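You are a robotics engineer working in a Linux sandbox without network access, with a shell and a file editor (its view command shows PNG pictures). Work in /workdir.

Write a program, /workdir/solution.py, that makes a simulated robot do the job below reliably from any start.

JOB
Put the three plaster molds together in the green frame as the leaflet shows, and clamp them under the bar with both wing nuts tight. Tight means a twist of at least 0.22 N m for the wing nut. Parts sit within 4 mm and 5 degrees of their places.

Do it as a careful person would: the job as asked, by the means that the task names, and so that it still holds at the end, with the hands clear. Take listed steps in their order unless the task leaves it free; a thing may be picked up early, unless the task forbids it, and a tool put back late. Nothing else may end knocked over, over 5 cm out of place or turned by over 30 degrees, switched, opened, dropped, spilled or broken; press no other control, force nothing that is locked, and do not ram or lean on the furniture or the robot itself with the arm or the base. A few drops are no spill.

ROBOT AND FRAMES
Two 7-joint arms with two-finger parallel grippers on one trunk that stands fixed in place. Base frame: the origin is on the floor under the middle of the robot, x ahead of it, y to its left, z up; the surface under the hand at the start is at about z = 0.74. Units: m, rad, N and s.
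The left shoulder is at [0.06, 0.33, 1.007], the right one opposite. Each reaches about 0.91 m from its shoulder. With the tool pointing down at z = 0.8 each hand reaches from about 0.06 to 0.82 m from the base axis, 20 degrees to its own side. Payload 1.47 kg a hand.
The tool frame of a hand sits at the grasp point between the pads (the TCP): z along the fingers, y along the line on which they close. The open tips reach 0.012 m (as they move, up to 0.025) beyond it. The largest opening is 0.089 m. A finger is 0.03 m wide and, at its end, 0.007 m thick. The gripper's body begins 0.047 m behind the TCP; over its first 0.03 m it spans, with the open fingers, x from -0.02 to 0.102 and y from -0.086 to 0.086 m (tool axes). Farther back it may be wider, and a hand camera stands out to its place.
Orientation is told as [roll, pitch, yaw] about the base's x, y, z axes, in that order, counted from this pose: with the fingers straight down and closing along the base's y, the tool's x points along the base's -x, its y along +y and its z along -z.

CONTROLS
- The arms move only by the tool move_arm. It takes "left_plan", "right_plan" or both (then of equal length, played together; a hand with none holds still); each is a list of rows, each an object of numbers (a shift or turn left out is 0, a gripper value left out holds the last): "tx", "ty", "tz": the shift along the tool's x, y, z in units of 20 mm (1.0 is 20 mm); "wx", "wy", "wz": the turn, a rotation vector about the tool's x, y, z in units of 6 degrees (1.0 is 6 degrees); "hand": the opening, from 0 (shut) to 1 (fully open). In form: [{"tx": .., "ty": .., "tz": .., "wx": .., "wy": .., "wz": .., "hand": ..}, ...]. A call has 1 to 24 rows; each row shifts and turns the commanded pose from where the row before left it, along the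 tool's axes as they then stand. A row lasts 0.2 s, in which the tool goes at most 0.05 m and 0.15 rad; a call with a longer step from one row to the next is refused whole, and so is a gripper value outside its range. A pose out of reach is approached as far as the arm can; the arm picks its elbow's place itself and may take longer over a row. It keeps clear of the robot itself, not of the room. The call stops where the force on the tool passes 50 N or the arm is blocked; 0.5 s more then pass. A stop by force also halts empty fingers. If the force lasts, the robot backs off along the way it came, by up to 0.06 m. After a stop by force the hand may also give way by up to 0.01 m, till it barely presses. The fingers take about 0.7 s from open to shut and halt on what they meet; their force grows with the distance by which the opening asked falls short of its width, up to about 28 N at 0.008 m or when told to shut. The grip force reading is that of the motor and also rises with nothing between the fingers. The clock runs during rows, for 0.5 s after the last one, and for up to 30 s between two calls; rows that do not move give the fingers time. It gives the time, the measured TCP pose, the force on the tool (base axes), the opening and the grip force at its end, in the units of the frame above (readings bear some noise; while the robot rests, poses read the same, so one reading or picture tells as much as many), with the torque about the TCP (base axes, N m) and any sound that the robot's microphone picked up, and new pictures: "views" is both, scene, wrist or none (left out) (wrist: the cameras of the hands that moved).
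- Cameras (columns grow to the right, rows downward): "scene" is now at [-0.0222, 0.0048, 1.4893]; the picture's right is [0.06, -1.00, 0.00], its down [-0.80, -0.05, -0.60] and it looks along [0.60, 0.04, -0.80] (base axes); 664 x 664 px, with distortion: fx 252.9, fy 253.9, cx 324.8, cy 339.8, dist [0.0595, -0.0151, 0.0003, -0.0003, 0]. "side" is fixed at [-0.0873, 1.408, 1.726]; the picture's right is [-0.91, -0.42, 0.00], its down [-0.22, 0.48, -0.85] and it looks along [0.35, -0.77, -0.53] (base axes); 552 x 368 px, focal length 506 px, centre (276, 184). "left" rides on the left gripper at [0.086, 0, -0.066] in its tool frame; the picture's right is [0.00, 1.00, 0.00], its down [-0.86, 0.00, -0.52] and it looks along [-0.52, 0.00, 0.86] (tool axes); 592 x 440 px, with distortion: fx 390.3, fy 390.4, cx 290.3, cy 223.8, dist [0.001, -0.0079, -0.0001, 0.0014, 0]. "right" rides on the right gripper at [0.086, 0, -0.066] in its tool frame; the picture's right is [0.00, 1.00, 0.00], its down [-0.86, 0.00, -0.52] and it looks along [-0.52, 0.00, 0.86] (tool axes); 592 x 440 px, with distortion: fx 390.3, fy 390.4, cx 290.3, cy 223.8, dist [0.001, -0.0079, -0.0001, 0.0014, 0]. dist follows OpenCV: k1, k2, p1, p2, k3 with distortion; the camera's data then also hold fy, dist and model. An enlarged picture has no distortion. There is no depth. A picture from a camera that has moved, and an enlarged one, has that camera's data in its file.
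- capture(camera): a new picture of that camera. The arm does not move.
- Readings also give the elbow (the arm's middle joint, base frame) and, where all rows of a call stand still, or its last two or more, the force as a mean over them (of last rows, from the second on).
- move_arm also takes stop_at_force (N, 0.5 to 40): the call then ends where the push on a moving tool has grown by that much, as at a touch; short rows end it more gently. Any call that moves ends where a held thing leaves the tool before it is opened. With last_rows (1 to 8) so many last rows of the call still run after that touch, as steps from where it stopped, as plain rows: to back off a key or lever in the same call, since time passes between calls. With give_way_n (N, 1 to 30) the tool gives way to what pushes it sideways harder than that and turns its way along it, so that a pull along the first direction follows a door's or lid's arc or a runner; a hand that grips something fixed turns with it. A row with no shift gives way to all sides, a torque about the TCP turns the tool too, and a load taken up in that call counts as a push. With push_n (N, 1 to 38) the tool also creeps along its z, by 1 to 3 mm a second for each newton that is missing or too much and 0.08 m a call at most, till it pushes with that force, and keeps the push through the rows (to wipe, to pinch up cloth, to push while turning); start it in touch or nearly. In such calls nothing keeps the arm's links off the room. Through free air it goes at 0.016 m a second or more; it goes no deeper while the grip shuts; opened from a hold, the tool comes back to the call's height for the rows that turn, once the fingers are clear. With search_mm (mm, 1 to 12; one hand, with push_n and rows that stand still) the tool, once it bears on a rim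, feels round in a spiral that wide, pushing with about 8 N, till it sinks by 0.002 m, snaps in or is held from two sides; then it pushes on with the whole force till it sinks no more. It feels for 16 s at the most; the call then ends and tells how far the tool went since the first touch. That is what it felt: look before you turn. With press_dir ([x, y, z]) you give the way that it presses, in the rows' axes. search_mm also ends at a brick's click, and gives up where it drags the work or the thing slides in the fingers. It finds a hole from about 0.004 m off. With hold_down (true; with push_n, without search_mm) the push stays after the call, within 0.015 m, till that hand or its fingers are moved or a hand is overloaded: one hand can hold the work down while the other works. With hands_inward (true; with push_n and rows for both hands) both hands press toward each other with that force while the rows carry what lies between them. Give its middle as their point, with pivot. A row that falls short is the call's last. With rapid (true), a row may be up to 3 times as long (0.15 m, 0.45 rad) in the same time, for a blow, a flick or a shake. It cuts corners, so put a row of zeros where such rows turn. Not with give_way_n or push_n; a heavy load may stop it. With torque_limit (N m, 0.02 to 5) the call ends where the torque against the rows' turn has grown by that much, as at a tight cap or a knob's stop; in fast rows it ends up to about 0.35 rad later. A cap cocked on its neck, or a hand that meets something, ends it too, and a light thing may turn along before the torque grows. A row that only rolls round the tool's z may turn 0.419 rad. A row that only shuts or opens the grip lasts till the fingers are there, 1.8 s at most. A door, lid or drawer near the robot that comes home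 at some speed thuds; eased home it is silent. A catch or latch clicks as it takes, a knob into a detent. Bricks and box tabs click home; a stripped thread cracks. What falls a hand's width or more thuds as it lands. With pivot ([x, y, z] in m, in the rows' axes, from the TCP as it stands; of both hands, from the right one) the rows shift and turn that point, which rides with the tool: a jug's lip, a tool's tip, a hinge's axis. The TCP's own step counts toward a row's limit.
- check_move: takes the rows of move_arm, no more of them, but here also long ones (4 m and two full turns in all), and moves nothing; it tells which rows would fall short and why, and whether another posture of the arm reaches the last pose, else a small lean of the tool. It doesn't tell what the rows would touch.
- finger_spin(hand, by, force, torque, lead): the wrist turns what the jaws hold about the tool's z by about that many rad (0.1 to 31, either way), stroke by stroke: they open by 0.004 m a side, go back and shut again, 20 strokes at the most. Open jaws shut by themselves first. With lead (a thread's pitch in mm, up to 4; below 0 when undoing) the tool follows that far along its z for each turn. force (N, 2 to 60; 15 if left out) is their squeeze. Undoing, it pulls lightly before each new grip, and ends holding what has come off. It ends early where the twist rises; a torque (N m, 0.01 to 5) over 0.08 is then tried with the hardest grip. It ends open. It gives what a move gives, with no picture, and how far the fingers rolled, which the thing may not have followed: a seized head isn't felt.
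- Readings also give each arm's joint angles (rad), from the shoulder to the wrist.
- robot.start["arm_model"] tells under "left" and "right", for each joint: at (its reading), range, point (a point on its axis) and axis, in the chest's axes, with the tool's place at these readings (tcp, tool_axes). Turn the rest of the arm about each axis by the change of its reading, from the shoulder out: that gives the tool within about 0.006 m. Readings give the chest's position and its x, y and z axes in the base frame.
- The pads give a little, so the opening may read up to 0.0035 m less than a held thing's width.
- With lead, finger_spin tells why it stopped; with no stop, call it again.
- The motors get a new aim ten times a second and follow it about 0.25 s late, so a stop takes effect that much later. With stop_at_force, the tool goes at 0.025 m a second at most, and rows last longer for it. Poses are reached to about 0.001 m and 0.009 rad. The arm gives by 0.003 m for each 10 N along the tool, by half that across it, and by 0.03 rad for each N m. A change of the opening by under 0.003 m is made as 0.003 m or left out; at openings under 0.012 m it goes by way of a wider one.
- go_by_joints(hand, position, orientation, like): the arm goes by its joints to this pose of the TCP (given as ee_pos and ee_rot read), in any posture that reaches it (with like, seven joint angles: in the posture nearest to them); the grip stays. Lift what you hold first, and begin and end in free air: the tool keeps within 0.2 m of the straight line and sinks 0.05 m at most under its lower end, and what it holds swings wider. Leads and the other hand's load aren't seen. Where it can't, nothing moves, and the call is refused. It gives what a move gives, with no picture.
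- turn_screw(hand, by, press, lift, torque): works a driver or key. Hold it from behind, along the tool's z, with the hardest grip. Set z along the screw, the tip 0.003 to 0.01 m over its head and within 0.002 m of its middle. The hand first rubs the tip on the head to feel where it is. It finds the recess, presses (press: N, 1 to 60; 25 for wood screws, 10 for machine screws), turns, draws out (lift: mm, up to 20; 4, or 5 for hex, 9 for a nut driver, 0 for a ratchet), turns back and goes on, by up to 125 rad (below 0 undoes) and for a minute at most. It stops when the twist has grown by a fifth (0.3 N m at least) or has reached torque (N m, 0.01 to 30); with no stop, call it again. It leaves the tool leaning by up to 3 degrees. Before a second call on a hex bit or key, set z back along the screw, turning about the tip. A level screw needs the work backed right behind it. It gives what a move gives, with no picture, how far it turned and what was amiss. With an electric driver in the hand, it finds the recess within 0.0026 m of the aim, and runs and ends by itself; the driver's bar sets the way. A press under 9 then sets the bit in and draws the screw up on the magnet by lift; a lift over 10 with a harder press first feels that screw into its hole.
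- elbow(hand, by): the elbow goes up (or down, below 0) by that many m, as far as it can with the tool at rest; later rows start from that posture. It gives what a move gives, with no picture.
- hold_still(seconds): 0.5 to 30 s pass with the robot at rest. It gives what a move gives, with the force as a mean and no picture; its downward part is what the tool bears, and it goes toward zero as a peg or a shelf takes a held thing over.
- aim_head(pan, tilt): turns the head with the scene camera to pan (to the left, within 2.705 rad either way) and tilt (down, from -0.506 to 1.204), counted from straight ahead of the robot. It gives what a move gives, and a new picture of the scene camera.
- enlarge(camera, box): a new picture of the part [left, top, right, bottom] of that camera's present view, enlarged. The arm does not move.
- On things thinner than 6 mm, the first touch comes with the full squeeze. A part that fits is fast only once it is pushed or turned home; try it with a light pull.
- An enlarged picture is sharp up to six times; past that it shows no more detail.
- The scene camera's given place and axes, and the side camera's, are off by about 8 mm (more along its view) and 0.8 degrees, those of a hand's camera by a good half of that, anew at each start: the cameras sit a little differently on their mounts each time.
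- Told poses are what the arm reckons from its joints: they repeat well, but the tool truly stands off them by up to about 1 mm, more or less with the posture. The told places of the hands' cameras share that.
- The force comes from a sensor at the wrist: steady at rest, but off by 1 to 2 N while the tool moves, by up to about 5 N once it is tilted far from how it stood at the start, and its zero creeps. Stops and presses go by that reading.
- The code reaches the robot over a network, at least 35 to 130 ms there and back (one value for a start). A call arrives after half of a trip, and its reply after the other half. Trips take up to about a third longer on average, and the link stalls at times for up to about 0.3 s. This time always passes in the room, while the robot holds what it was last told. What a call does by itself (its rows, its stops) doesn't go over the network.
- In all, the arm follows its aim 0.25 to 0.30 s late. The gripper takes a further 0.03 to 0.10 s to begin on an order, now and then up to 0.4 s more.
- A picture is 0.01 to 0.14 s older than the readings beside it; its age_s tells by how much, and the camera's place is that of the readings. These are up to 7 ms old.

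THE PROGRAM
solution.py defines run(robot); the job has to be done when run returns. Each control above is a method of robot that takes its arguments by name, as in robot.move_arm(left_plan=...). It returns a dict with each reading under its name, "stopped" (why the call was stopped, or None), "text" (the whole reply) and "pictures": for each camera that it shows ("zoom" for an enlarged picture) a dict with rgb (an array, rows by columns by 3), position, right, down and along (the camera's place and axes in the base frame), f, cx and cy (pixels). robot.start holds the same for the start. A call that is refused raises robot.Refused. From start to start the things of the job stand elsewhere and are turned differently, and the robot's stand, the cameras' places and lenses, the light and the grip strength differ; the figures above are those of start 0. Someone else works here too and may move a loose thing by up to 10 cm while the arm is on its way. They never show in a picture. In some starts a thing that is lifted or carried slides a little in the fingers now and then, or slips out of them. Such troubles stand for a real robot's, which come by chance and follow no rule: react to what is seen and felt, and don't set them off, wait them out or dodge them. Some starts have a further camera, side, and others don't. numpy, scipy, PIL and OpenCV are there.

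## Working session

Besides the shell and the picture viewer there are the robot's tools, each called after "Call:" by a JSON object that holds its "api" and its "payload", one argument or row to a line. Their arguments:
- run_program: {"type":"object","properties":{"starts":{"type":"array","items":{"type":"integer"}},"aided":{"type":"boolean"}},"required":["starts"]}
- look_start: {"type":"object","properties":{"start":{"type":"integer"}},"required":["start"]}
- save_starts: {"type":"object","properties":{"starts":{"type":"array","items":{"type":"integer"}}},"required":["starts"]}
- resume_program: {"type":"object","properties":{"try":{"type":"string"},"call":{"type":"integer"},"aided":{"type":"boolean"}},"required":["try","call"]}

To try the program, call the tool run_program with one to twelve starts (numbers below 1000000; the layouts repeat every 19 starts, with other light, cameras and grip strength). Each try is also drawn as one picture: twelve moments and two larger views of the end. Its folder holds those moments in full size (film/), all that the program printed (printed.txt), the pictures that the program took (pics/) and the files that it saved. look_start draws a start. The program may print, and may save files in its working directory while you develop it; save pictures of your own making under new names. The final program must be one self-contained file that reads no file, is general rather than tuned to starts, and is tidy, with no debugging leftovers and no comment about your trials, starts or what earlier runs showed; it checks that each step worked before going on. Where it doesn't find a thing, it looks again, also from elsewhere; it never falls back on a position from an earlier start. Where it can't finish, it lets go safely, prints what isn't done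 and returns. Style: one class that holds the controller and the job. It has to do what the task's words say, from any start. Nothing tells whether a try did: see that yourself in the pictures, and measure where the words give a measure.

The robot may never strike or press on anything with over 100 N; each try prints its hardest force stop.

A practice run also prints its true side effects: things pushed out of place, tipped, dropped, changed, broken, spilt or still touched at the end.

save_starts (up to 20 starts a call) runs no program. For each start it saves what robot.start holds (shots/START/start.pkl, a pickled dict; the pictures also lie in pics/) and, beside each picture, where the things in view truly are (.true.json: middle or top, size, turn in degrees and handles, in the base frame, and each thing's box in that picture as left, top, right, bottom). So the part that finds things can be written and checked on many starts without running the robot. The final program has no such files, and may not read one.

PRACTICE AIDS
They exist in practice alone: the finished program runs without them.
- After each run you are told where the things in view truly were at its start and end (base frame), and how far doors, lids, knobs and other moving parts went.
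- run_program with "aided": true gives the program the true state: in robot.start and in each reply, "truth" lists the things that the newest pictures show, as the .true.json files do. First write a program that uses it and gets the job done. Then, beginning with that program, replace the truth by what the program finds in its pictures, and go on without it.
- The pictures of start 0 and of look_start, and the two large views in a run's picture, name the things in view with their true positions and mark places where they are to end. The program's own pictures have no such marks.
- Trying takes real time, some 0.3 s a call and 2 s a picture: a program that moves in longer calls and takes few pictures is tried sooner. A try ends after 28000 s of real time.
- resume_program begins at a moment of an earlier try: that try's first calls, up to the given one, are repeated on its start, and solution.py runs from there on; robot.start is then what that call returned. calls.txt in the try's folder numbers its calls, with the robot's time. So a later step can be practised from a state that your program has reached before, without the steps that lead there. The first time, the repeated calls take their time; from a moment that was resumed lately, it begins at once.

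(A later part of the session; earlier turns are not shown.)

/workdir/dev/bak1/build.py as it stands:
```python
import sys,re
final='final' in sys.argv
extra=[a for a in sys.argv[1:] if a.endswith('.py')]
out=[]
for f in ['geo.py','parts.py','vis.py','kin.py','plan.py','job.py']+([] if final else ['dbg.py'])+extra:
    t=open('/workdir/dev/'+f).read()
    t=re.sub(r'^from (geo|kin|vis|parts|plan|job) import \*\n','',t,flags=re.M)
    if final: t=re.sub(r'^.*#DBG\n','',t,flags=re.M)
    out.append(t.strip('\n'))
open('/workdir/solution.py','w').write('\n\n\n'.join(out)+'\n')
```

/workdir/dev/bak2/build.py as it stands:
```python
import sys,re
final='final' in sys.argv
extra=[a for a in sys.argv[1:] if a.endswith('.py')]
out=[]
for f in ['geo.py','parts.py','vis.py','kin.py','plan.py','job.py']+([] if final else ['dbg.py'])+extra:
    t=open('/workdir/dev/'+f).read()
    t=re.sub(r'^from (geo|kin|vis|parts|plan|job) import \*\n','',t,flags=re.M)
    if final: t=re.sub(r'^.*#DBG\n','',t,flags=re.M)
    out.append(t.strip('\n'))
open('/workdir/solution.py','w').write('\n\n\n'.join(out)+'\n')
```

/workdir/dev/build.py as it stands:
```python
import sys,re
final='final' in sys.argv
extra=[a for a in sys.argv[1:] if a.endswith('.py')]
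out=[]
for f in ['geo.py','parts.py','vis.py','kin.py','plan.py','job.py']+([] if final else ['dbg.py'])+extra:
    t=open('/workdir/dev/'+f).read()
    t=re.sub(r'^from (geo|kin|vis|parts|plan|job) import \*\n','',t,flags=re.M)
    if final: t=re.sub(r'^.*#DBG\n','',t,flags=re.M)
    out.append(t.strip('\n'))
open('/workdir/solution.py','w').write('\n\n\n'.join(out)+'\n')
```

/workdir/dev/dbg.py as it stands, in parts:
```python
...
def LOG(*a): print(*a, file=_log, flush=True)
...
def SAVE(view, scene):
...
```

```bash
cd /workdir/runs; n=$(grep -n "MOVE nut" 046_start143/log.txt | head -1 | cut -d: -f1); sed -n "$n,\$p" 046_start143/log.txt | grep -v "revise\|elbow" | cut -c1-170 | head -110
```

```text
MOVE nut [363.5, 115.9, 759.2] yaw 131.7 tilt 119.0 left park 9.2 w 0.046  lean 54 31 to [0.405 0.115 0.767] t 631.8
  glance  nut [363.1, 115.9, 759.2] yaw 132.2 tilt 119.0 e0.91 c0.95 l0.25 moved [-0.4  0.  -0.  -0.   0.   0.5] dz -1.6
  saved g046
  depths [-0.9, -0.9, -0.9]
  stop stopped in row 10 (left hand): force [-1.1  0.4  2. ] [ 0.09 -0.22  0.12]
  floor at -0.3 1.4
  width 0.046 0.046 [ 0.7 -0.6 -0.8]
  glance held nut [399.6, 113.1, 792.0] yaw -61.8 tilt 32.8 e0.88 c0.68 l0.24 moved [-3.8 -1.4  0.   0.   1.7 -2. ] dz 1.2
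  saved g047
  anew 3.4 [0.405 0.115 0.767] 30
  glance held nut [405.0, 115.0, 792.8] yaw -62.0 tilt 34.6 e0.88 c0.69 l0.24 moved [-0.2 -0.2  0.   1.  -0.  -1.9] dz 0.7
  saved g048
  stop stopped in row 12 (left hand): force [-0.3  0.6  0.4] [-0.06 -0.07  0.05]
  down at [-0.6 -0.7 -0.9]
  glance  nut [415.3, 120.7, 764.0] yaw -55.1 tilt 0.0 e0.85 c0.65 l0.25 moved [10.3  5.7  0.   0.   0.   4.9] dz 0.6
  saved g049
MOVE nut [415.3, 120.7, 764.0] yaw -55.1 tilt 0.0 left final 0.4 w 0.0033  lean 0 0 to [0.56  0.1   0.902] t 687.8
  glance  nut [415.8, 121.6, 764.0] yaw -56.2 tilt 0.0 e0.78 c0.80 l0.24 moved [ 0.6  0.8 -0.  -0.  -0.  -1.2] dz -0.2
  saved g050
  depths [-14.5, -14.5, -14.5]
  width 0.0039 0.0033 [ 0.2  0.  -0.3]
  frame 0.77 0.78 frame [559.4, -49.7, 752.0] yaw -90.0 tilt 0.0
  glance held nut [560.5, 101.2, 913.4] yaw 65.1 tilt 0.6 e0.86 c0.41 l0.07 moved [-0.4  1.2  0.   0.5 -0.2 -0.1] dz -0.1
  saved g051
  poised [ 0.1 -0.1 -0.3  0.1  0.3 -0.1]
  stop stopped in row 8 (left hand): force [-0.4  0.3 -0.4] [0.   0.03 0.01]
  height [-0.4  0.2  0.2 -0.3 -0.2 -0.1]
  pull -2.0 [0. 0. 0.]
  pull -0.5 [0. 0. 0.]
  pull 1.2 [0. 0. 0.]
  pull 2.6 [-0.1  0.   0. ]
  pull 4.2 [-0.1  0.1  0.1]
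  off 2.4 0.19
  regrip 0.0039 [-1.   0.4  0.1] [0.   0.02 0.01] [0.5595 0.1    0.9282] 0.9283
  regrip 0.0039 [-0.3  0.2 -0.1] [ 0.   -0.07  0.04] [0.5596 0.0999 0.9282] 0.9275
  regrip 0.0039 [-0.8  1.4  0. ] [-0.03 -0.06  0.02] [0.5599 0.0999 0.9272] 0.9269
  regrip 0.0039 [1.1 0.4 0. ] [-0.05 -0.08  0.  ] [0.5598 0.1001 0.9261] 0.9263
  regrip 0.0039 [-0.6  1.  -0.1] [ 0.02 -0.06  0.  ] [0.5596 0.0998 0.926 ] 0.9257
  regrip 0.0039 [-0.8  1.   0.1] [ 0.06 -0.05  0.01] [0.5596 0.0995 0.9252] 0.9251
  regrip 0.0039 [-0.1  0.5 -0.4] [-0.05 -0.01 -0.01] [0.5592 0.0996 0.9251] 0.9245
  regrip 0.0039 [-0.5  0.  -0.1] [ 0.05 -0.08  0.02] [0.5597 0.0998 0.9238] 0.9239
  frame 0.74 0.75 frame [559.8, -49.8, 752.0] yaw -90.0 tilt 0.0
  glance  nut [559.1, 100.6, 896.4] yaw -115.0 tilt 0.4 e0.85 c0.79 l0.23 moved [-0.4  1.2  0.   0.   0.   0.3] dz 0.5
  saved g052
MOVE nut [341.2, -163.1, 757.7] yaw 171.4 tilt 140.2 right park 10.5 w 0.046  lean 17 33 to [ 0.405 -0.165  0.76 ] t 801.2
  glance  nut [341.4, -163.1, 757.7] yaw 171.5 tilt 140.2 e0.83 c0.90 l0.25 moved [ 0.2 -0.   0.   0.  -0.   0.1] dz -0.9
  saved g053
  depths [-0.7, -0.9, -0.9]
  stop stopped in row 12 (right hand): force [-0.1 -0.6  0.4] [0.01 0.01 0.01]
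  floor at -2.3 2.3
  stop stopped in row 1 (right hand): the held thing left the tool [-19.   -0.2  14.2] [-0.01  0.04  0.2 ]
  width 0.0051 0.046 [-0.9 -7.4 -6.6]
  off 9.0 0.96
  glance  nut [333.8, -189.6, 764.0] yaw -93.0 tilt 0.0 e0.53 c0.53 l0.21 moved [ -7.6 -26.5   6.3 116.5 102.2  50.5] dz 0.6
  saved g054
STUDY 3 nut [333.8, -189.6, 764.0] yaw -93.0 tilt 0.0 -> nut [333.7, -181.8, 766.5] yaw -97.5 tilt 30.0 0.52 t 851.7
  glance study nut [333.7, -181.8, 766.5] yaw -97.5 tilt 30.0 e0 c0 l0
  saved g055
  glance study nut [333.7, -181.8, 766.5] yaw -97.5 tilt 30.0 e0 c0 l0
  saved g056
  glance study nut [333.7, -181.8, 766.5] yaw -97.5 tilt 30.0 e0 c0 l0
  saved g057
MOVE nut [333.7, -181.8, 766.5] yaw -97.5 tilt 30.0 right final 1.7 w 0.0033  lean 30 0 to [ 0.56  -0.2    0.902] t 851.7
  glance  nut [334.4, -185.1, 766.5] yaw -97.8 tilt 30.0 e0.69 c0.44 l0.25 moved [ 0.7 -3.3  0.   0.   0.  -0.3] dz 0.9
  saved g058
  depths [-11.2, -11.2, -11.2]
  width 0.0 0.0033 [0.8 0.1 0.1]
  glance  nut [334.2, -180.8, 767.1] yaw -97.0 tilt 30.2 e0.59 c0.29 l0.23 moved [-0.2  4.4  0.6 -0.4  0.3  0.6] dz -1.3
  saved g059
STUDY 3 nut [334.2, -180.8, 767.1] yaw -97.0 tilt 30.2 -> nut [335.1, -172.1, 762.7] yaw -97.5 tilt 29.7 0.51 t 892.2
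  glance study nut [335.1, -172.1, 762.7] yaw -97.5 tilt 29.7 e0 c0 l0
  saved g060
  glance study nut [335.1, -172.1, 762.7] yaw -97.5 tilt 29.7 e0 c0 l0
  saved g061
  glance study nut [335.1, -172.1, 762.7] yaw -97.5 tilt 29.7 e0 c0 l0
  saved g062
MOVE nut [335.1, -172.1, 762.7] yaw -97.5 tilt 29.7 right final 6.6 w 0.0033  lean 30 0 to [ 0.56  -0.2    0.902] t 892.2
  glance  nut [335.5, -171.0, 762.7] yaw -97.1 tilt 29.7 e0.65 c0.35 l0.26 moved [0.4 1.  0.  0.  0.  0.4] dz -0.1
  saved g063
  depths [-7.4, -7.4, -7.4]
  width 0.0 0.0033 [-0.3 -0.2  0.2]
  glance  nut [335.2, -170.9, 763.2] yaw -97.4 tilt 29.9 e0.63 c0.33 l0.23 moved [-0.4  0.2  0.5  0.1 -0.4 -0. ] dz 0.0
  saved g064
LOOK FOR [ 0.335 -0.171  0.763] [] t 916.4
  frame 0.44 0.63 frame [564.4, -49.4, 752.0] yaw -89.6 tilt 0.0
  forget nut [337.3, -168.8, 767.1] yaw -95.9 tilt 29.2 R0.54/0.79/1.09
  found nut [329.7, -175.1, 750.4] yaw 173.6 tilt 91.5 R0.68/0.84/0.78
STUDY 3 nut [329.7, -175.1, 750.4] yaw 173.6 tilt 91.5 -> nut [329.7, -174.8, 750.5] yaw 173.3 tilt 88.0 0.81 t 954.8
  glance study nut [329.7, -174.8, 750.5] yaw 173.3 tilt 88.0 e0 c0 l0
  saved g065
  glance study nut [329.7, -174.8, 750.5] yaw 173.3 tilt 88.0 e0 c0 l0
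  saved g066
  glance study nut [329.7, -174.8, 750.5] yaw 173.3 tilt 88.0 e0 c0 l0
  saved g067
MOVE nut [329.7, -174.8, 750.5] yaw 173.3 tilt 88.0 left park 10.3 w 0.019 rough lean 0 0 to [ 0.41  -0.055  0.762] t 954.8
  glance  nut [328.9, -173.5, 750.5] yaw 173.3 tilt 88.0 e0.77 c0.72 l0.24 moved [-0.8  1.3  0.   0.  -0.  -0. ] dz -1.7
  saved g068
  depths [-1.0, -1.0, -1.0]
  stop stopped in row 11 (left hand): force [-0.2  0.3  0.9] [-0.05 -0.03  0.01]
  floor at -1.3 0.5
  width 0.0 0.019 [ 0.9 -1.9 -4.9]
  glance  nut [324.7, -168.1, 750.1] yaw 167.2 tilt 86.5 e0.71 c0.73 l0.26 moved [-4.1  5.4 -0.4  1.4 -0.8 -5.5] dz -1.5
  saved g069
  off 2.2 0.24
  off 2.7 0.32
STUDY 3 nut [324.7, -168.1, 750.1] yaw 167.2 tilt 86.5 -> nut [325.2, -170.0, 749.8] yaw 165.3 tilt 90.0 0.81 t 1014.1
  glance study nut [325.2, -170.0, 749.8] yaw 165.3 tilt 90.0 e0 c0 l0
  saved g070
  glance study nut [325.2, -170.0, 749.8] yaw 165.3 tilt 90.0 e0 c0 l0
  saved g071
```

```bash
cd /workdir/dev; python build.py final; cp ../solution.py final_backup_5.py; awk 'length>120' ../solution.py; python /tmp/unused.py; grep -c "LOG\|DBG\|SAVE(" ../solution.py; grep -n "open(\|import " ../solution.py
```

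```text
unused ['__init__']
undefined {'trouble'}
0
6:from functools import lru_cache
7:from itertools import product
8:from types import SimpleNamespace as Record
10:import cv2
11:import numpy as np
12:from numpy.lib.stride_tricks import sliding_window_view
13:from scipy.spatial import ConvexHull
14:from scipy.spatial.transform import Rotation
```

Call:
{"api": "run_program", "payload": {
  "starts": [154,155,156,157,158,159,160,161,162,163,164,165]
}}

```text
start 154: the program ran to its end; ended at 1448 s after 677 calls; force stops 0; side effects: none; picture: runs/047_start154/film.png
truly, at the start (base frame, m): mold foot middle [0.59, 0.357, 0.757], turned 177.0 degrees; mold half middle [0.476, 0.284, 0.785], turned 14.0 degrees; mold half middle [0.497, -0.18, 0.785], turned -175.0 degrees; mold collar middle [0.506, -0.36, 0.761], turned 160.0 degrees; mold foot middle [0.4, 0.385, 0.763], turned -90.0 degrees; mold half middle [0.39, 0.286, 0.785], turned 109.0 degrees; mold half middle [0.413, -0.19, 0.785], turned 102.0 degrees; mold collar middle [0.391, -0.367, 0.752], turned 90.0 degrees; mold foot middle [0.283, 0.354, 0.763], turned -111.0 degrees; mold half middle [0.264, 0.242, 0.785], turned -68.0 degrees; mold half middle [0.301, -0.19, 0.785], turned 90.0 degrees; mold collar middle [0.348, -0.282, 0.764], turned -115.0 degrees; clamp bar middle [0.34, 0.05, 0.761], turned -90.0 degrees; wing nut middle [0.236, -0.101, 0.757], turned -44.0 degrees; wing nut middle [0.277, 0.003, 0.759], turned 47.0 degrees; mold frame middle [0.46, 0.05, 0.821], turned -90.0 degrees
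truly, at the end (base frame, m): mold foot middle [0.461, 0.139, 0.773], turned -90.0 degrees; mold half middle [0.482, 0.139, 0.812], turned -90.0 degrees; mold half middle [0.482, -0.037, 0.812], turned -90.0 degrees; mold collar middle [0.462, -0.037, 0.852], turned -90.0 degrees; mold foot middle [0.462, 0.05, 0.773], turned -90.0 degrees; mold half middle [0.442, 0.138, 0.812], turned 90.0 degrees; mold half middle [0.482, 0.05, 0.812], turned -90.0 degrees; mold collar middle [0.462, 0.138, 0.852], turned -90.0 degrees; mold foot middle [0.462, -0.037, 0.773], turned 90.0 degrees; mold half middle [0.442, -0.037, 0.812], turned 90.0 degrees; mold half middle [0.442, 0.05, 0.812], turned 90.0 degrees; mold collar middle [0.462, 0.05, 0.852], turned 90.0 degrees; clamp bar middle [0.462, 0.051, 0.873], turned -90.0 degrees; wing nut middle [0.461, 0.201, 0.894], turned 44.0 degrees; wing nut middle [0.461, -0.099, 0.894], turned -104.0 degrees
The molds are together and clamped.

start 155: the program ran to its end; ended at 1365 s after 654 calls; force stops 0; side effects: none; picture: runs/047_start155/film.png
truly, at the start (base frame, m): mold foot middle [0.571, 0.326, 0.762], turned -110.0 degrees; mold half middle [0.472, 0.249, 0.785], turned 170.0 degrees; mold half middle [0.61, -0.312, 0.766], turned -105.0 degrees; mold collar middle [0.398, -0.433, 0.758], turned 129.0 degrees; mold foot middle [0.409, 0.326, 0.763], turned 77.0 degrees; mold half middle [0.399, 0.24, 0.785], turned -90.0 degrees; mold half middle [0.423, -0.214, 0.785], turned 170.0 degrees; mold collar middle [0.548, -0.359, 0.764], turned -55.0 degrees; mold foot middle [0.276, 0.369, 0.763], turned -67.0 degrees; mold half middle [0.313, 0.239, 0.785], turned -10.0 degrees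; mold half middle [0.279, -0.233, 0.785], turned 82.0 degrees; mold collar middle [0.3, -0.428, 0.758], turned -178.0 degrees; clamp bar middle [0.34, 0.0, 0.761], turned -90.0 degrees; wing nut middle [0.265, -0.017, 0.759], turned 152.0 degrees; wing nut middle [0.252, 0.041, 0.759], turned 135.0 degrees; mold frame middle [0.46, 0.0, 0.821], turned -90.0 degrees
truly, at the end (base frame, m): mold foot middle [0.459, 0.088, 0.773], turned -90.0 degrees; mold half middle [0.478, -0.088, 0.812], turned -90.0 degrees; mold half middle [0.438, 0.088, 0.812], turned 90.0 degrees; mold collar middle [0.459, 0.0, 0.852], turned 90.0 degrees; mold foot middle [0.459, 0.0, 0.773], turned 90.0 degrees; mold half middle [0.478, 0.088, 0.812], turned -90.0 degrees; mold half middle [0.479, 0.0, 0.812], turned -90.0 degrees; mold collar middle [0.457, -0.088, 0.852], turned -90.0 degrees; mold foot middle [0.458, -0.088, 0.773], turned 90.0 degrees; mold half middle [0.439, 0.0, 0.812], turned 90.0 degrees; mold half middle [0.438, -0.088, 0.812], turned 90.0 degrees; mold collar middle [0.458, 0.088, 0.852], turned 90.0 degrees; clamp bar middle [0.457, -0.001, 0.873], turned -90.0 degrees; wing nut middle [0.459, 0.15, 0.894], turned 28.0 degrees; wing nut middle [0.457, -0.15, 0.894], turned 44.0 degrees
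The molds are together and clamped.

start 156: the program ran to its end; ended at 1569 s after 719 calls; force stops 0; side effects: none; picture: runs/047_start156/film.png
truly, at the start (base frame, m): mold foot middle [0.589, 0.312, 0.759], turned 66.0 degrees; mold half middle [0.482, 0.232, 0.785], turned 11.0 degrees; mold half middle [0.501, -0.24, 0.785], turned 90.0 degrees; mold collar middle [0.538, -0.427, 0.758], turned 4.0 degrees; mold foot middle [0.4, 0.335, 0.763], turned -90.0 degrees; mold half middle [0.399, 0.245, 0.785], turned -10.0 degrees; mold half middle [0.401, -0.24, 0.785], turned 90.0 degrees; mold collar middle [0.404, -0.42, 0.752], turned -87.0 degrees; mold foot middle [0.274, 0.388, 0.763], turned 73.0 degrees; mold half middle [0.293, 0.3, 0.785], turned 37.0 degrees; mold half middle [0.313, -0.226, 0.785], turned -45.0 degrees; mold collar middle [0.28, -0.411, 0.76], turned -39.0 degrees; clamp bar middle [0.34, 0.0, 0.761], turned -90.0 degrees; wing nut middle [0.262, 0.16, 0.759], turned -150.0 degrees; wing nut middle [0.261, -0.069, 0.759], turned -173.0 degrees; mold frame middle [0.46, 0.0, 0.821], turned -90.0 degrees
truly, at the end (base frame, m): mold foot middle [0.461, 0.001, 0.773], turned 90.0 degrees; mold half middle [0.482, 0.087, 0.812], turned -90.0 degrees; mold half middle [0.441, -0.088, 0.812], turned 90.0 degrees; mold collar middle [0.461, -0.088, 0.852], turned -90.0 degrees; mold foot middle [0.461, 0.088, 0.773], turned -90.0 degrees; mold half middle [0.481, 0.0, 0.812], turned -90.0 degrees; mold half middle [0.441, 0.001, 0.812], turned 90.0 degrees; mold collar middle [0.462, 0.001, 0.852], turned 90.0 degrees; mold foot middle [0.46, -0.088, 0.773], turned -90.0 degrees; mold half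 middle [0.442, 0.088, 0.812], turned 90.0 degrees; mold half middle [0.481, -0.088, 0.812], turned -90.0 degrees; mold collar middle [0.462, 0.088, 0.852], turned 90.0 degrees; clamp bar middle [0.461, 0.001, 0.873], turned -90.0 degrees; wing nut middle [0.459, -0.149, 0.894], turned -104.0 degrees; wing nut middle [0.461, 0.151, 0.894], turned 31.0 degrees
A collar slipped out of the fingers.
A collar slipped out of the fingers.
A nut slipped out of the fingers.
A nut slipped out of the fingers.
The molds are together and clamped.

start 157: the program ran to its end; ended at 1437 s after 677 calls; force stops 0; side effects: none; picture: runs/047_start157/film.png
truly, at the start (base frame, m): mold foot middle [0.7, 0.406, 0.758], turned -63.0 degrees; mold half middle [0.599, 0.29, 0.785], turned -90.0 degrees; mold half middle [0.601, -0.19, 0.785], turned 90.0 degrees; mold collar middle [0.603, -0.312, 0.764], turned 27.0 degrees; mold foot middle [0.532, 0.374, 0.763], turned 100.0 degrees; mold half middle [0.499, 0.29, 0.785], turned -90.0 degrees; mold half middle [0.537, -0.165, 0.785], turned 88.0 degrees; mold collar middle [0.427, -0.375, 0.759], turned -19.0 degrees; mold foot middle [0.37, 0.446, 0.762], turned 115.0 degrees; mold half middle [0.414, 0.309, 0.785], turned -5.0 degrees; mold half middle [0.346, -0.198, 0.785], turned -80.0 degrees; mold collar middle [0.385, -0.285, 0.764], turned -90.0 degrees; clamp bar middle [0.44, 0.05, 0.761], turned -90.0 degrees; wing nut middle [0.368, -0.055, 0.759], turned 68.0 degrees; wing nut middle [0.351, 0.04, 0.759], turned 94.0 degrees; mold board middle [0.5, 0.05, 0.746], turned -90.0 degrees
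truly, at the end (base frame, m): mold foot middle [0.562, -0.037, 0.773], turned -90.0 degrees; mold half middle [0.581, 0.137, 0.812], turned -90.0 degrees; mold half middle [0.542, 0.05, 0.812], turned 90.0 degrees; mold collar middle [0.562, -0.038, 0.852], turned -90.0 degrees; mold foot middle [0.561, 0.05, 0.773], turned 90.0 degrees; mold half middle [0.582, 0.05, 0.812], turned -90.0 degrees; mold half middle [0.542, -0.038, 0.812], turned 90.0 degrees; mold collar middle [0.562, 0.05, 0.852], turned -90.0 degrees; mold foot middle [0.561, 0.138, 0.773], turned 90.0 degrees; mold half middle [0.542, 0.137, 0.812], turned 90.0 degrees; mold half middle [0.582, -0.038, 0.812], turned -90.0 degrees; mold collar middle [0.561, 0.138, 0.852], turned 90.0 degrees; clamp bar middle [0.562, 0.049, 0.873], turned -90.0 degrees; wing nut middle [0.561, -0.1, 0.894], turned 49.0 degrees; wing nut middle [0.561, 0.2, 0.894], turned -142.0 degrees
The molds are together and clamped.

start 158: the program ran to its end; ended at 1584 s after 766 calls; force stops 0; side effects: none; picture: runs/047_start158/film.png
truly, at the start (base frame, m): mold foot middle [0.625, 0.395, 0.761], turned 57.0 degrees; mold half middle [0.601, 0.265, 0.785], turned 148.0 degrees; mold half middle [0.662, -0.218, 0.773], turned 137.0 degrees; mold collar middle [0.581, -0.32, 0.764], turned -33.0 degrees; mold foot middle [0.45, 0.385, 0.763], turned -90.0 degrees; mold half middle [0.449, 0.29, 0.785], turned -90.0 degrees; mold half middle [0.468, -0.16, 0.785], turned 96.0 degrees; mold collar middle [0.45, -0.285, 0.764], turned -90.0 degrees; mold foot middle [0.303, 0.429, 0.763], turned 169.0 degrees; mold half middle [0.303, 0.329, 0.785], turned 81.0 degrees; mold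 half middle [0.337, -0.193, 0.785], turned -107.0 degrees; mold collar middle [0.401, -0.381, 0.758], turned 175.0 degrees; clamp bar middle [0.39, 0.05, 0.761], turned -90.0 degrees; wing nut middle [0.338, 0.262, 0.759], turned 40.0 degrees; wing nut middle [0.32, -0.344, 0.753], turned -163.0 degrees; mold frame middle [0.51, 0.05, 0.821], turned -90.0 degrees
truly, at the end (base frame, m): mold foot middle [0.511, 0.051, 0.773], turned 90.0 degrees; mold half middle [0.532, 0.139, 0.812], turned -90.0 degrees; mold half middle [0.492, 0.051, 0.812], turned 90.0 degrees; mold collar middle [0.512, 0.051, 0.852], turned 90.0 degrees; mold foot middle [0.512, 0.139, 0.773], turned -90.0 degrees; mold half middle [0.492, -0.038, 0.812], turned 90.0 degrees; mold half middle [0.532, 0.051, 0.812], turned -90.0 degrees; mold collar middle [0.512, -0.037, 0.852], turned -90.0 degrees; mold foot middle [0.511, -0.037, 0.773], turned 90.0 degrees; mold half middle [0.492, 0.138, 0.812], turned 90.0 degrees; mold half middle [0.531, -0.038, 0.812], turned -90.0 degrees; mold collar middle [0.513, 0.139, 0.852], turned -90.0 degrees; clamp bar middle [0.512, 0.052, 0.873], turned -90.0 degrees; wing nut middle [0.511, -0.099, 0.894], turned 46.0 degrees; wing nut middle [0.511, 0.201, 0.894], turned -141.0 degrees
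A foot wasn't gripped; trying anew.
A collar slipped out of the fingers.
A nut slipped out of the fingers.
The molds are together and clamped.

start 159: the program ran to its end; ended at 1548 s after 713 calls; force stops 0; side effects: none; picture: runs/047_start159/film.png
truly, at the start (base frame, m): mold foot middle [0.595, 0.277, 0.763], turned 22.0 degrees; mold half middle [0.549, 0.19, 0.785], turned -90.0 degrees; mold half middle [0.605, -0.283, 0.785], turned 16.0 degrees; mold collar middle [0.601, -0.426, 0.762], turned 166.0 degrees; mold foot middle [0.45, 0.285, 0.763], turned -90.0 degrees; mold half middle [0.449, 0.19, 0.785], turned -90.0 degrees; mold half middle [0.476, -0.296, 0.785], turned 52.0 degrees; mold collar middle [0.49, -0.457, 0.759], turned -88.0 degrees; mold foot middle [0.352, 0.35, 0.761], turned 173.0 degrees; mold half middle [0.311, 0.236, 0.785], turned -132.0 degrees; mold half middle [0.345, -0.269, 0.785], turned 12.0 degrees; mold collar middle [0.335, -0.385, 0.764], turned -90.0 degrees; clamp bar middle [0.39, -0.05, 0.761], turned -90.0 degrees; wing nut middle [0.327, -0.096, 0.759], turned 4.0 degrees; wing nut middle [0.335, -0.171, 0.759], turned 116.0 degrees; mold frame middle [0.51, -0.05, 0.821], turned -90.0 degrees
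truly, at the end (base frame, m): mold foot middle [0.51, -0.051, 0.773], turned -90.0 degrees; mold half middle [0.53, -0.051, 0.812], turned -90.0 degrees; mold half middle [0.53, -0.137, 0.812], turned -90.0 degrees; mold collar middle [0.51, -0.137, 0.852], turned 90.0 degrees; mold foot middle [0.51, 0.038, 0.773], turned -90.0 degrees; mold half middle [0.53, 0.038, 0.812], turned -90.0 degrees; mold half middle [0.491, -0.137, 0.812], turned 90.0 degrees; mold collar middle [0.51, -0.05, 0.852], turned -90.0 degrees; mold foot middle [0.51, -0.138, 0.773], turned 90.0 degrees; mold half middle [0.49, 0.038, 0.812], turned 90.0 degrees; mold half middle [0.49, -0.051, 0.812], turned 90.0 degrees; mold collar middle [0.509, 0.038, 0.852], turned 90.0 degrees; clamp bar middle [0.509, -0.051, 0.873], turned -90.0 degrees; wing nut middle [0.509, -0.2, 0.894], turned -161.0 degrees; wing nut middle [0.509, 0.1, 0.894], turned 35.0 degrees
A foot slipped out of the fingers.
A half slipped out of the fingers.
A nut slipped out of the fingers.
The molds are together and clamped.

start 160: the program ran to its end; ended at 1596 s after 761 calls; force stops 0; side effects: none; picture: runs/047_start160/film.png
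truly, at the start (base frame, m): mold foot middle [0.682, 0.434, 0.758], turned -179.0 degrees; mold half middle [0.647, 0.315, 0.785], turned -146.0 degrees; mold half middle [0.625, -0.127, 0.785], turned -79.0 degrees; mold collar middle [0.614, -0.312, 0.759], turned -91.0 degrees; mold foot middle [0.5, 0.435, 0.763], turned -90.0 degrees; mold half middle [0.517, 0.321, 0.785], turned -148.0 degrees; mold half middle [0.342, -0.098, 0.785], turned -92.0 degrees; mold collar middle [0.516, -0.299, 0.761], turned 91.0 degrees; mold foot middle [0.366, 0.5, 0.761], turned 165.0 degrees; mold half middle [0.384, 0.393, 0.785], turned 93.0 degrees; mold half middle [0.411, -0.122, 0.785], turned -129.0 degrees; mold collar middle [0.385, -0.235, 0.764], turned -90.0 degrees; clamp bar middle [0.44, 0.1, 0.761], turned -90.0 degrees; wing nut middle [0.334, 0.098, 0.757], turned -172.0 degrees; wing nut middle [0.351, 0.263, 0.759], turned 120.0 degrees; mold board middle [0.5, 0.1, 0.746], turned -90.0 degrees
truly, at the end (base frame, m): mold foot middle [0.562, 0.012, 0.773], turned -90.0 degrees; mold half middle [0.581, 0.188, 0.812], turned -90.0 degrees; mold half middle [0.582, 0.012, 0.812], turned -90.0 degrees; mold collar middle [0.562, 0.101, 0.852], turned 90.0 degrees; mold foot middle [0.562, 0.101, 0.773], turned -90.0 degrees; mold half middle [0.542, 0.101, 0.812], turned 90.0 degrees; mold half middle [0.542, 0.012, 0.812], turned 90.0 degrees; mold collar middle [0.561, 0.188, 0.852], turned -90.0 degrees; mold foot middle [0.561, 0.188, 0.773], turned 90.0 degrees; mold half middle [0.541, 0.188, 0.812], turned 90.0 degrees; mold half middle [0.582, 0.101, 0.812], turned -90.0 degrees; mold collar middle [0.563, 0.012, 0.852], turned -90.0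 degrees; clamp bar middle [0.561, 0.101, 0.873], turned 90.0 degrees; wing nut middle [0.561, 0.25, 0.894], turned 155.0 degrees; wing nut middle [0.561, -0.05, 0.894], turned -66.0 degrees
A foot slipped out of the fingers.
A nut slipped out of the fingers.
The molds are together and clamped.

start 161: the program ran to its end; ended at 1728 s after 774 calls; force stops 0; side effects: none; picture: runs/047_start161/film.png
truly, at the start (base frame, m): mold foot middle [0.622, 0.39, 0.762], turned 139.0 degrees; mold half middle [0.583, 0.276, 0.785], turned -111.0 degrees; mold half middle [0.551, -0.19, 0.785], turned 90.0 degrees; mold collar middle [0.598, -0.367, 0.759], turned -178.0 degrees; mold foot middle [0.45, 0.385, 0.763], turned -90.0 degrees; mold half middle [0.421, 0.264, 0.785], turned -88.0 degrees; mold half middle [0.316, -0.108, 0.785], turned -41.0 degrees; mold collar middle [0.505, -0.381, 0.752], turned -77.0 degrees; mold foot middle [0.338, 0.434, 0.763], turned -83.0 degrees; mold half middle [0.349, 0.29, 0.785], turned -90.0 degrees; mold half middle [0.351, -0.19, 0.785], turned 90.0 degrees; mold collar middle [0.387, -0.255, 0.764], turned 89.0 degrees; clamp bar middle [0.39, 0.05, 0.761], turned -90.0 degrees; wing nut middle [0.319, 0.201, 0.759], turned -17.0 degrees; wing nut middle [0.279, 0.065, 0.751], turned 129.0 degrees; mold frame middle [0.51, 0.05, 0.821], turned -90.0 degrees
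truly, at the end (base frame, m): mold foot middle [0.511, -0.038, 0.773], turned -90.0 degrees; mold half middle [0.531, 0.138, 0.812], turned -90.0 degrees; mold half middle [0.492, 0.05, 0.812], turned 90.0 degrees; mold collar middle [0.512, -0.038, 0.852], turned 90.0 degrees; mold foot middle [0.511, 0.05, 0.773], turned -90.0 degrees; mold half middle [0.531, 0.05, 0.812], turned -90.0 degrees; mold half middle [0.532, -0.038, 0.812], turned -90.0 degrees; mold collar middle [0.511, 0.138, 0.852], turned 89.0 degrees; mold foot middle [0.511, 0.138, 0.773], turned -90.0 degrees; mold half middle [0.491, 0.138, 0.812], turned 90.0 degrees; mold half middle [0.492, -0.038, 0.812], turned 90.0 degrees; mold collar middle [0.511, 0.05, 0.852], turned -90.0 degrees; clamp bar middle [0.511, 0.051, 0.873], turned -90.0 degrees; wing nut middle [0.511, -0.1, 0.894], turned -63.0 degrees; wing nut middle [0.51, 0.2, 0.894], turned -156.0 degrees
A foot slipped out of the fingers.
A collar wasn't gripped; trying anew.
A collar slipped out of the fingers.
A collar slipped out of the fingers.
A collar slipped out of the fingers.
A nut wasn't gripped; trying anew.
The molds are together and clamped.

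start 162: the program ran to its end; ended at 1362 s after 661 calls; force stops 0; side effects: none; picture: runs/047_start162/film.png
truly, at the start (base frame, m): mold foot middle [0.679, 0.306, 0.76], turned -98.0 degrees; mold half middle [0.586, 0.175, 0.785], turned 37.0 degrees; mold half middle [0.582, -0.279, 0.785], turned -149.0 degrees; mold collar middle [0.615, -0.385, 0.764], turned -90.0 degrees; mold foot middle [0.441, 0.31, 0.763], turned 52.0 degrees; mold half middle [0.483, 0.178, 0.785], turned -64.0 degrees; mold half middle [0.465, -0.285, 0.785], turned 30.0 degrees; mold collar middle [0.39, -0.485, 0.758], turned 9.0 degrees; mold foot middle [0.348, 0.318, 0.763], turned 172.0 degrees; mold half middle [0.377, 0.215, 0.785], turned -167.0 degrees; mold half middle [0.353, -0.26, 0.785], turned -35.0 degrees; mold collar middle [0.624, -0.482, 0.758], turned 18.0 degrees; clamp bar middle [0.44, -0.05, 0.761], turned -90.0 degrees; wing nut middle [0.364, 0.116, 0.759], turned 132.0 degrees; wing nut middle [0.342, -0.163, 0.757], turned -179.0 degrees; mold board middle [0.5, -0.05, 0.746], turned -90.0 degrees
truly, at the end (base frame, m): mold foot middle [0.559, -0.137, 0.773], turned -90.0 degrees; mold half middle [0.541, 0.038, 0.812], turned 90.0 degrees; mold half middle [0.58, -0.137, 0.812], turned -90.0 degrees; mold collar middle [0.561, -0.136, 0.852], turned -90.0 degrees; mold foot middle [0.56, -0.05, 0.773], turned 90.0 degrees; mold half middle [0.58, 0.038, 0.812], turned -90.0 degrees; mold half middle [0.58, -0.05, 0.812], turned -90.0 degrees; mold collar middle [0.561, 0.038, 0.852], turned -90.0 degrees; mold foot middle [0.56, 0.038, 0.773], turned -90.0 degrees; mold half middle [0.54, -0.049, 0.812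], turned 90.0 degrees; mold half middle [0.54, -0.136, 0.812], turned 90.0 degrees; mold collar middle [0.56, -0.049, 0.852], turned 90.0 degrees; clamp bar middle [0.559, -0.048, 0.873], turned -90.0 degrees; wing nut middle [0.559, 0.101, 0.894], turned -145.0 degrees; wing nut middle [0.559, -0.199, 0.894], turned -153.0 degrees
The molds are together and clamped.

start 163: the program ran to its end; ended at 1882 s after 851 calls; force stops 8, the hardest at 60 N; side effects: none; picture: runs/047_start163/film.png
truly, at the start (base frame, m): mold foot middle [0.515, 0.335, 0.763], turned -90.0 degrees; mold half middle [0.543, 0.219, 0.785], turned 142.0 degrees; mold half middle [0.551, -0.223, 0.785], turned 67.0 degrees; mold collar middle [0.538, -0.337, 0.764], turned 0.0 degrees; mold foot middle [0.4, 0.335, 0.763], turned -90.0 degrees; mold half middle [0.393, 0.242, 0.785], turned -154.0 degrees; mold half middle [0.433, -0.231, 0.785], turned -175.0 degrees; mold collar middle [0.385, -0.352, 0.764], turned 1.0 degrees; mold foot middle [0.266, 0.295, 0.763], turned -173.0 degrees; mold half middle [0.268, 0.193, 0.785], turned 71.0 degrees; mold half middle [0.3, -0.23, 0.785], turned 168.0 degrees; mold collar middle [0.303, -0.383, 0.764], turned 6.0 degrees; clamp bar middle [0.34, 0.0, 0.761], turned -90.0 degrees; wing nut middle [0.254, 0.075, 0.759], turned 43.0 degrees; wing nut middle [0.268, -0.088, 0.759], turned -136.0 degrees; mold frame middle [0.46, 0.0, 0.821], turned -90.0 degrees
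truly, at the end (base frame, m): mold foot middle [0.46, 0.0, 0.773], turned -90.0 degrees; mold half middle [0.44, 0.0, 0.812], turned 90.0 degrees; mold half middle [0.48, 0.089, 0.812], turned -90.0 degrees; mold collar middle [0.461, -0.087, 0.852], turned -90.0 degrees; mold foot middle [0.46, 0.089, 0.773], turned -90.0 degrees; mold half middle [0.44, 0.088, 0.812], turned 90.0 degrees; mold half middle [0.48, -0.087, 0.812], turned -90.0 degrees; mold collar middle [0.46, 0.088, 0.852], turned -90.0 degrees; mold foot middle [0.46, -0.088, 0.773], turned 90.0 degrees; mold half middle [0.48, 0.0, 0.812], turned -90.0 degrees; mold half middle [0.441, -0.087, 0.812], turned 90.0 degrees; mold collar middle [0.461, 0.0, 0.852], turned 90.0 degrees; clamp bar middle [0.46, -0.001, 0.873], turned -90.0 degrees; wing nut middle [0.46, -0.15, 0.894], turned -20.0 degrees; wing nut middle [0.459, 0.15, 0.894], turned 23.0 degrees; mold board middle [0.4, 0.0, 0.746], turned -90.0 degrees
A collar slipped out of the fingers.
A nut slipped out of the fingers.
A nut slipped out of the fingers.
A nut slipped out of the fingers.
A nut isn't seen where it was; looking for it.
A nut isn't seen where it was; looking for it.
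A nut isn't seen where it was; looking for it.
A nut isn't seen where it was; looking for it.
A nut isn't seen where it was; looking for it.
A nut wasn't gripped; trying anew.
A nut isn't seen where it was; looking for it.
A nut isn't seen where it was; looking for it.
A nut isn't seen where it was; looking for it.
A nut isn't seen where it was; looking for it.
A nut isn't seen where it was; looking for it.
The molds are together and clamped.

start 164: the program ran to its end; ended at 1500 s after 693 calls; force stops 0; side effects: none; picture: runs/047_start164/film.png
truly, at the start (base frame, m): mold foot middle [0.582, 0.311, 0.76], turned 27.0 degrees; mold half middle [0.5, 0.185, 0.785], turned -37.0 degrees; mold half middle [0.523, -0.29, 0.785], turned 125.0 degrees; mold collar middle [0.531, -0.394, 0.764], turned 51.0 degrees; mold foot middle [0.479, 0.281, 0.763], turned 17.0 degrees; mold half middle [0.406, 0.173, 0.785], turned -176.0 degrees; mold half middle [0.424, -0.271, 0.785], turned 62.0 degrees; mold collar middle [0.4, -0.385, 0.764], turned -90.0 degrees; mold foot middle [0.255, 0.324, 0.763], turned -175.0 degrees; mold half middle [0.248, -0.016, 0.785], turned -141.0 degrees; mold half middle [0.241, -0.384, 0.785], turned -94.0 degrees; mold collar middle [0.352, -0.48, 0.758], turned -1.0 degrees; clamp bar middle [0.34, -0.05, 0.761], turned -90.0 degrees; wing nut middle [0.253, 0.105, 0.759], turned 17.0 degrees; wing nut middle [0.276, -0.263, 0.759], turned 35.0 degrees; mold frame middle [0.46, -0.05, 0.821], turned -90.0 degrees
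truly, at the end (base frame, m): mold foot middle [0.458, -0.138, 0.773], turned 90.0 degrees; mold half middle [0.479, 0.037, 0.812], turned -90.0 degrees; mold half middle [0.438, -0.138, 0.812], turned 89.0 degrees; mold collar middle [0.458, -0.137, 0.852], turned 90.0 degrees; mold foot middle [0.459, -0.051, 0.773], turned 90.0 degrees; mold half middle [0.478, -0.138, 0.812], turned -91.0 degrees; mold half middle [0.439, -0.051, 0.812], turned 90.0 degrees; mold collar middle [0.459, 0.038, 0.852], turned -90.0 degrees; mold foot middle [0.459, 0.037, 0.773], turned -90.0 degrees; mold half middle [0.479, -0.051, 0.812], turned -90.0 degrees; mold half middle [0.439, 0.038, 0.812], turned 90.0 degrees; mold collar middle [0.459, -0.051, 0.852], turned -90.0 degrees; clamp bar middle [0.457, -0.05, 0.873], turned -90.0 degrees; wing nut middle [0.458, 0.1, 0.894], turned -75.0 degrees; wing nut middle [0.458, -0.2, 0.894], turned 65.0 degrees
A foot slipped out of the fingers.
A collar slipped out of the fingers.
A nut slipped out of the fingers.
A nut slipped out of the fingers.
The molds are together and clamped.

start 165: the program ran to its end; ended at 1443 s after 693 calls; force stops 0; side effects: none; picture: runs/047_start165/film.png
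truly, at the start (base frame, m): mold foot middle [0.63, 0.321, 0.76], turned -148.0 degrees; mold half middle [0.593, 0.196, 0.785], turned -70.0 degrees; mold half middle [0.513, -0.288, 0.785], turned 76.0 degrees; mold collar middle [0.562, -0.419, 0.764], turned 79.0 degrees; mold foot middle [0.45, 0.285, 0.763], turned -90.0 degrees; mold half middle [0.449, 0.19, 0.785], turned -90.0 degrees; mold half middle [0.437, -0.292, 0.785], turned 147.0 degrees; mold collar middle [0.449, -0.418, 0.764], turned 128.0 degrees; mold foot middle [0.31, 0.3, 0.763], turned 154.0 degrees; mold half middle [0.315, 0.185, 0.785], turned -63.0 degrees; mold half middle [0.299, -0.305, 0.785], turned 26.0 degrees; mold collar middle [0.352, -0.445, 0.763], turned 1.0 degrees; clamp bar middle [0.39, -0.05, 0.761], turned -90.0 degrees; wing nut middle [0.292, -0.021, 0.759], turned 41.0 degrees; wing nut middle [0.328, -0.111, 0.759], turned -5.0 degrees; mold frame middle [0.51, -0.05, 0.821], turned -90.0 degrees
truly, at the end (base frame, m): mold foot middle [0.511, 0.038, 0.773], turned 90.0 degrees; mold half middle [0.531, 0.038, 0.812], turned -91.0 degrees; mold half middle [0.492, -0.05, 0.812], turned 90.0 degrees; mold collar middle [0.513, -0.138, 0.852], turned 90.0 degrees; mold foot middle [0.511, -0.05, 0.773], turned -90.0 degrees; mold half middle [0.532, -0.05, 0.812], turned -90.0 degrees; mold half middle [0.532, -0.138, 0.812], turned -90.0 degrees; mold collar middle [0.512, -0.05, 0.852], turned -90.0 degrees; mold foot middle [0.512, -0.138, 0.773], turned -90.0 degrees; mold half middle [0.492, 0.038, 0.812], turned 90.0 degrees; mold half middle [0.492, -0.138, 0.812], turned 90.0 degrees; mold collar middle [0.512, 0.038, 0.852], turned 89.0 degrees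; clamp bar middle [0.511, -0.051, 0.873], turned -90.0 degrees; wing nut middle [0.511, -0.2, 0.894], turned 28.0 degrees; wing nut middle [0.51, 0.1, 0.894], turned 30.0 degrees
The molds are together and clamped.
```

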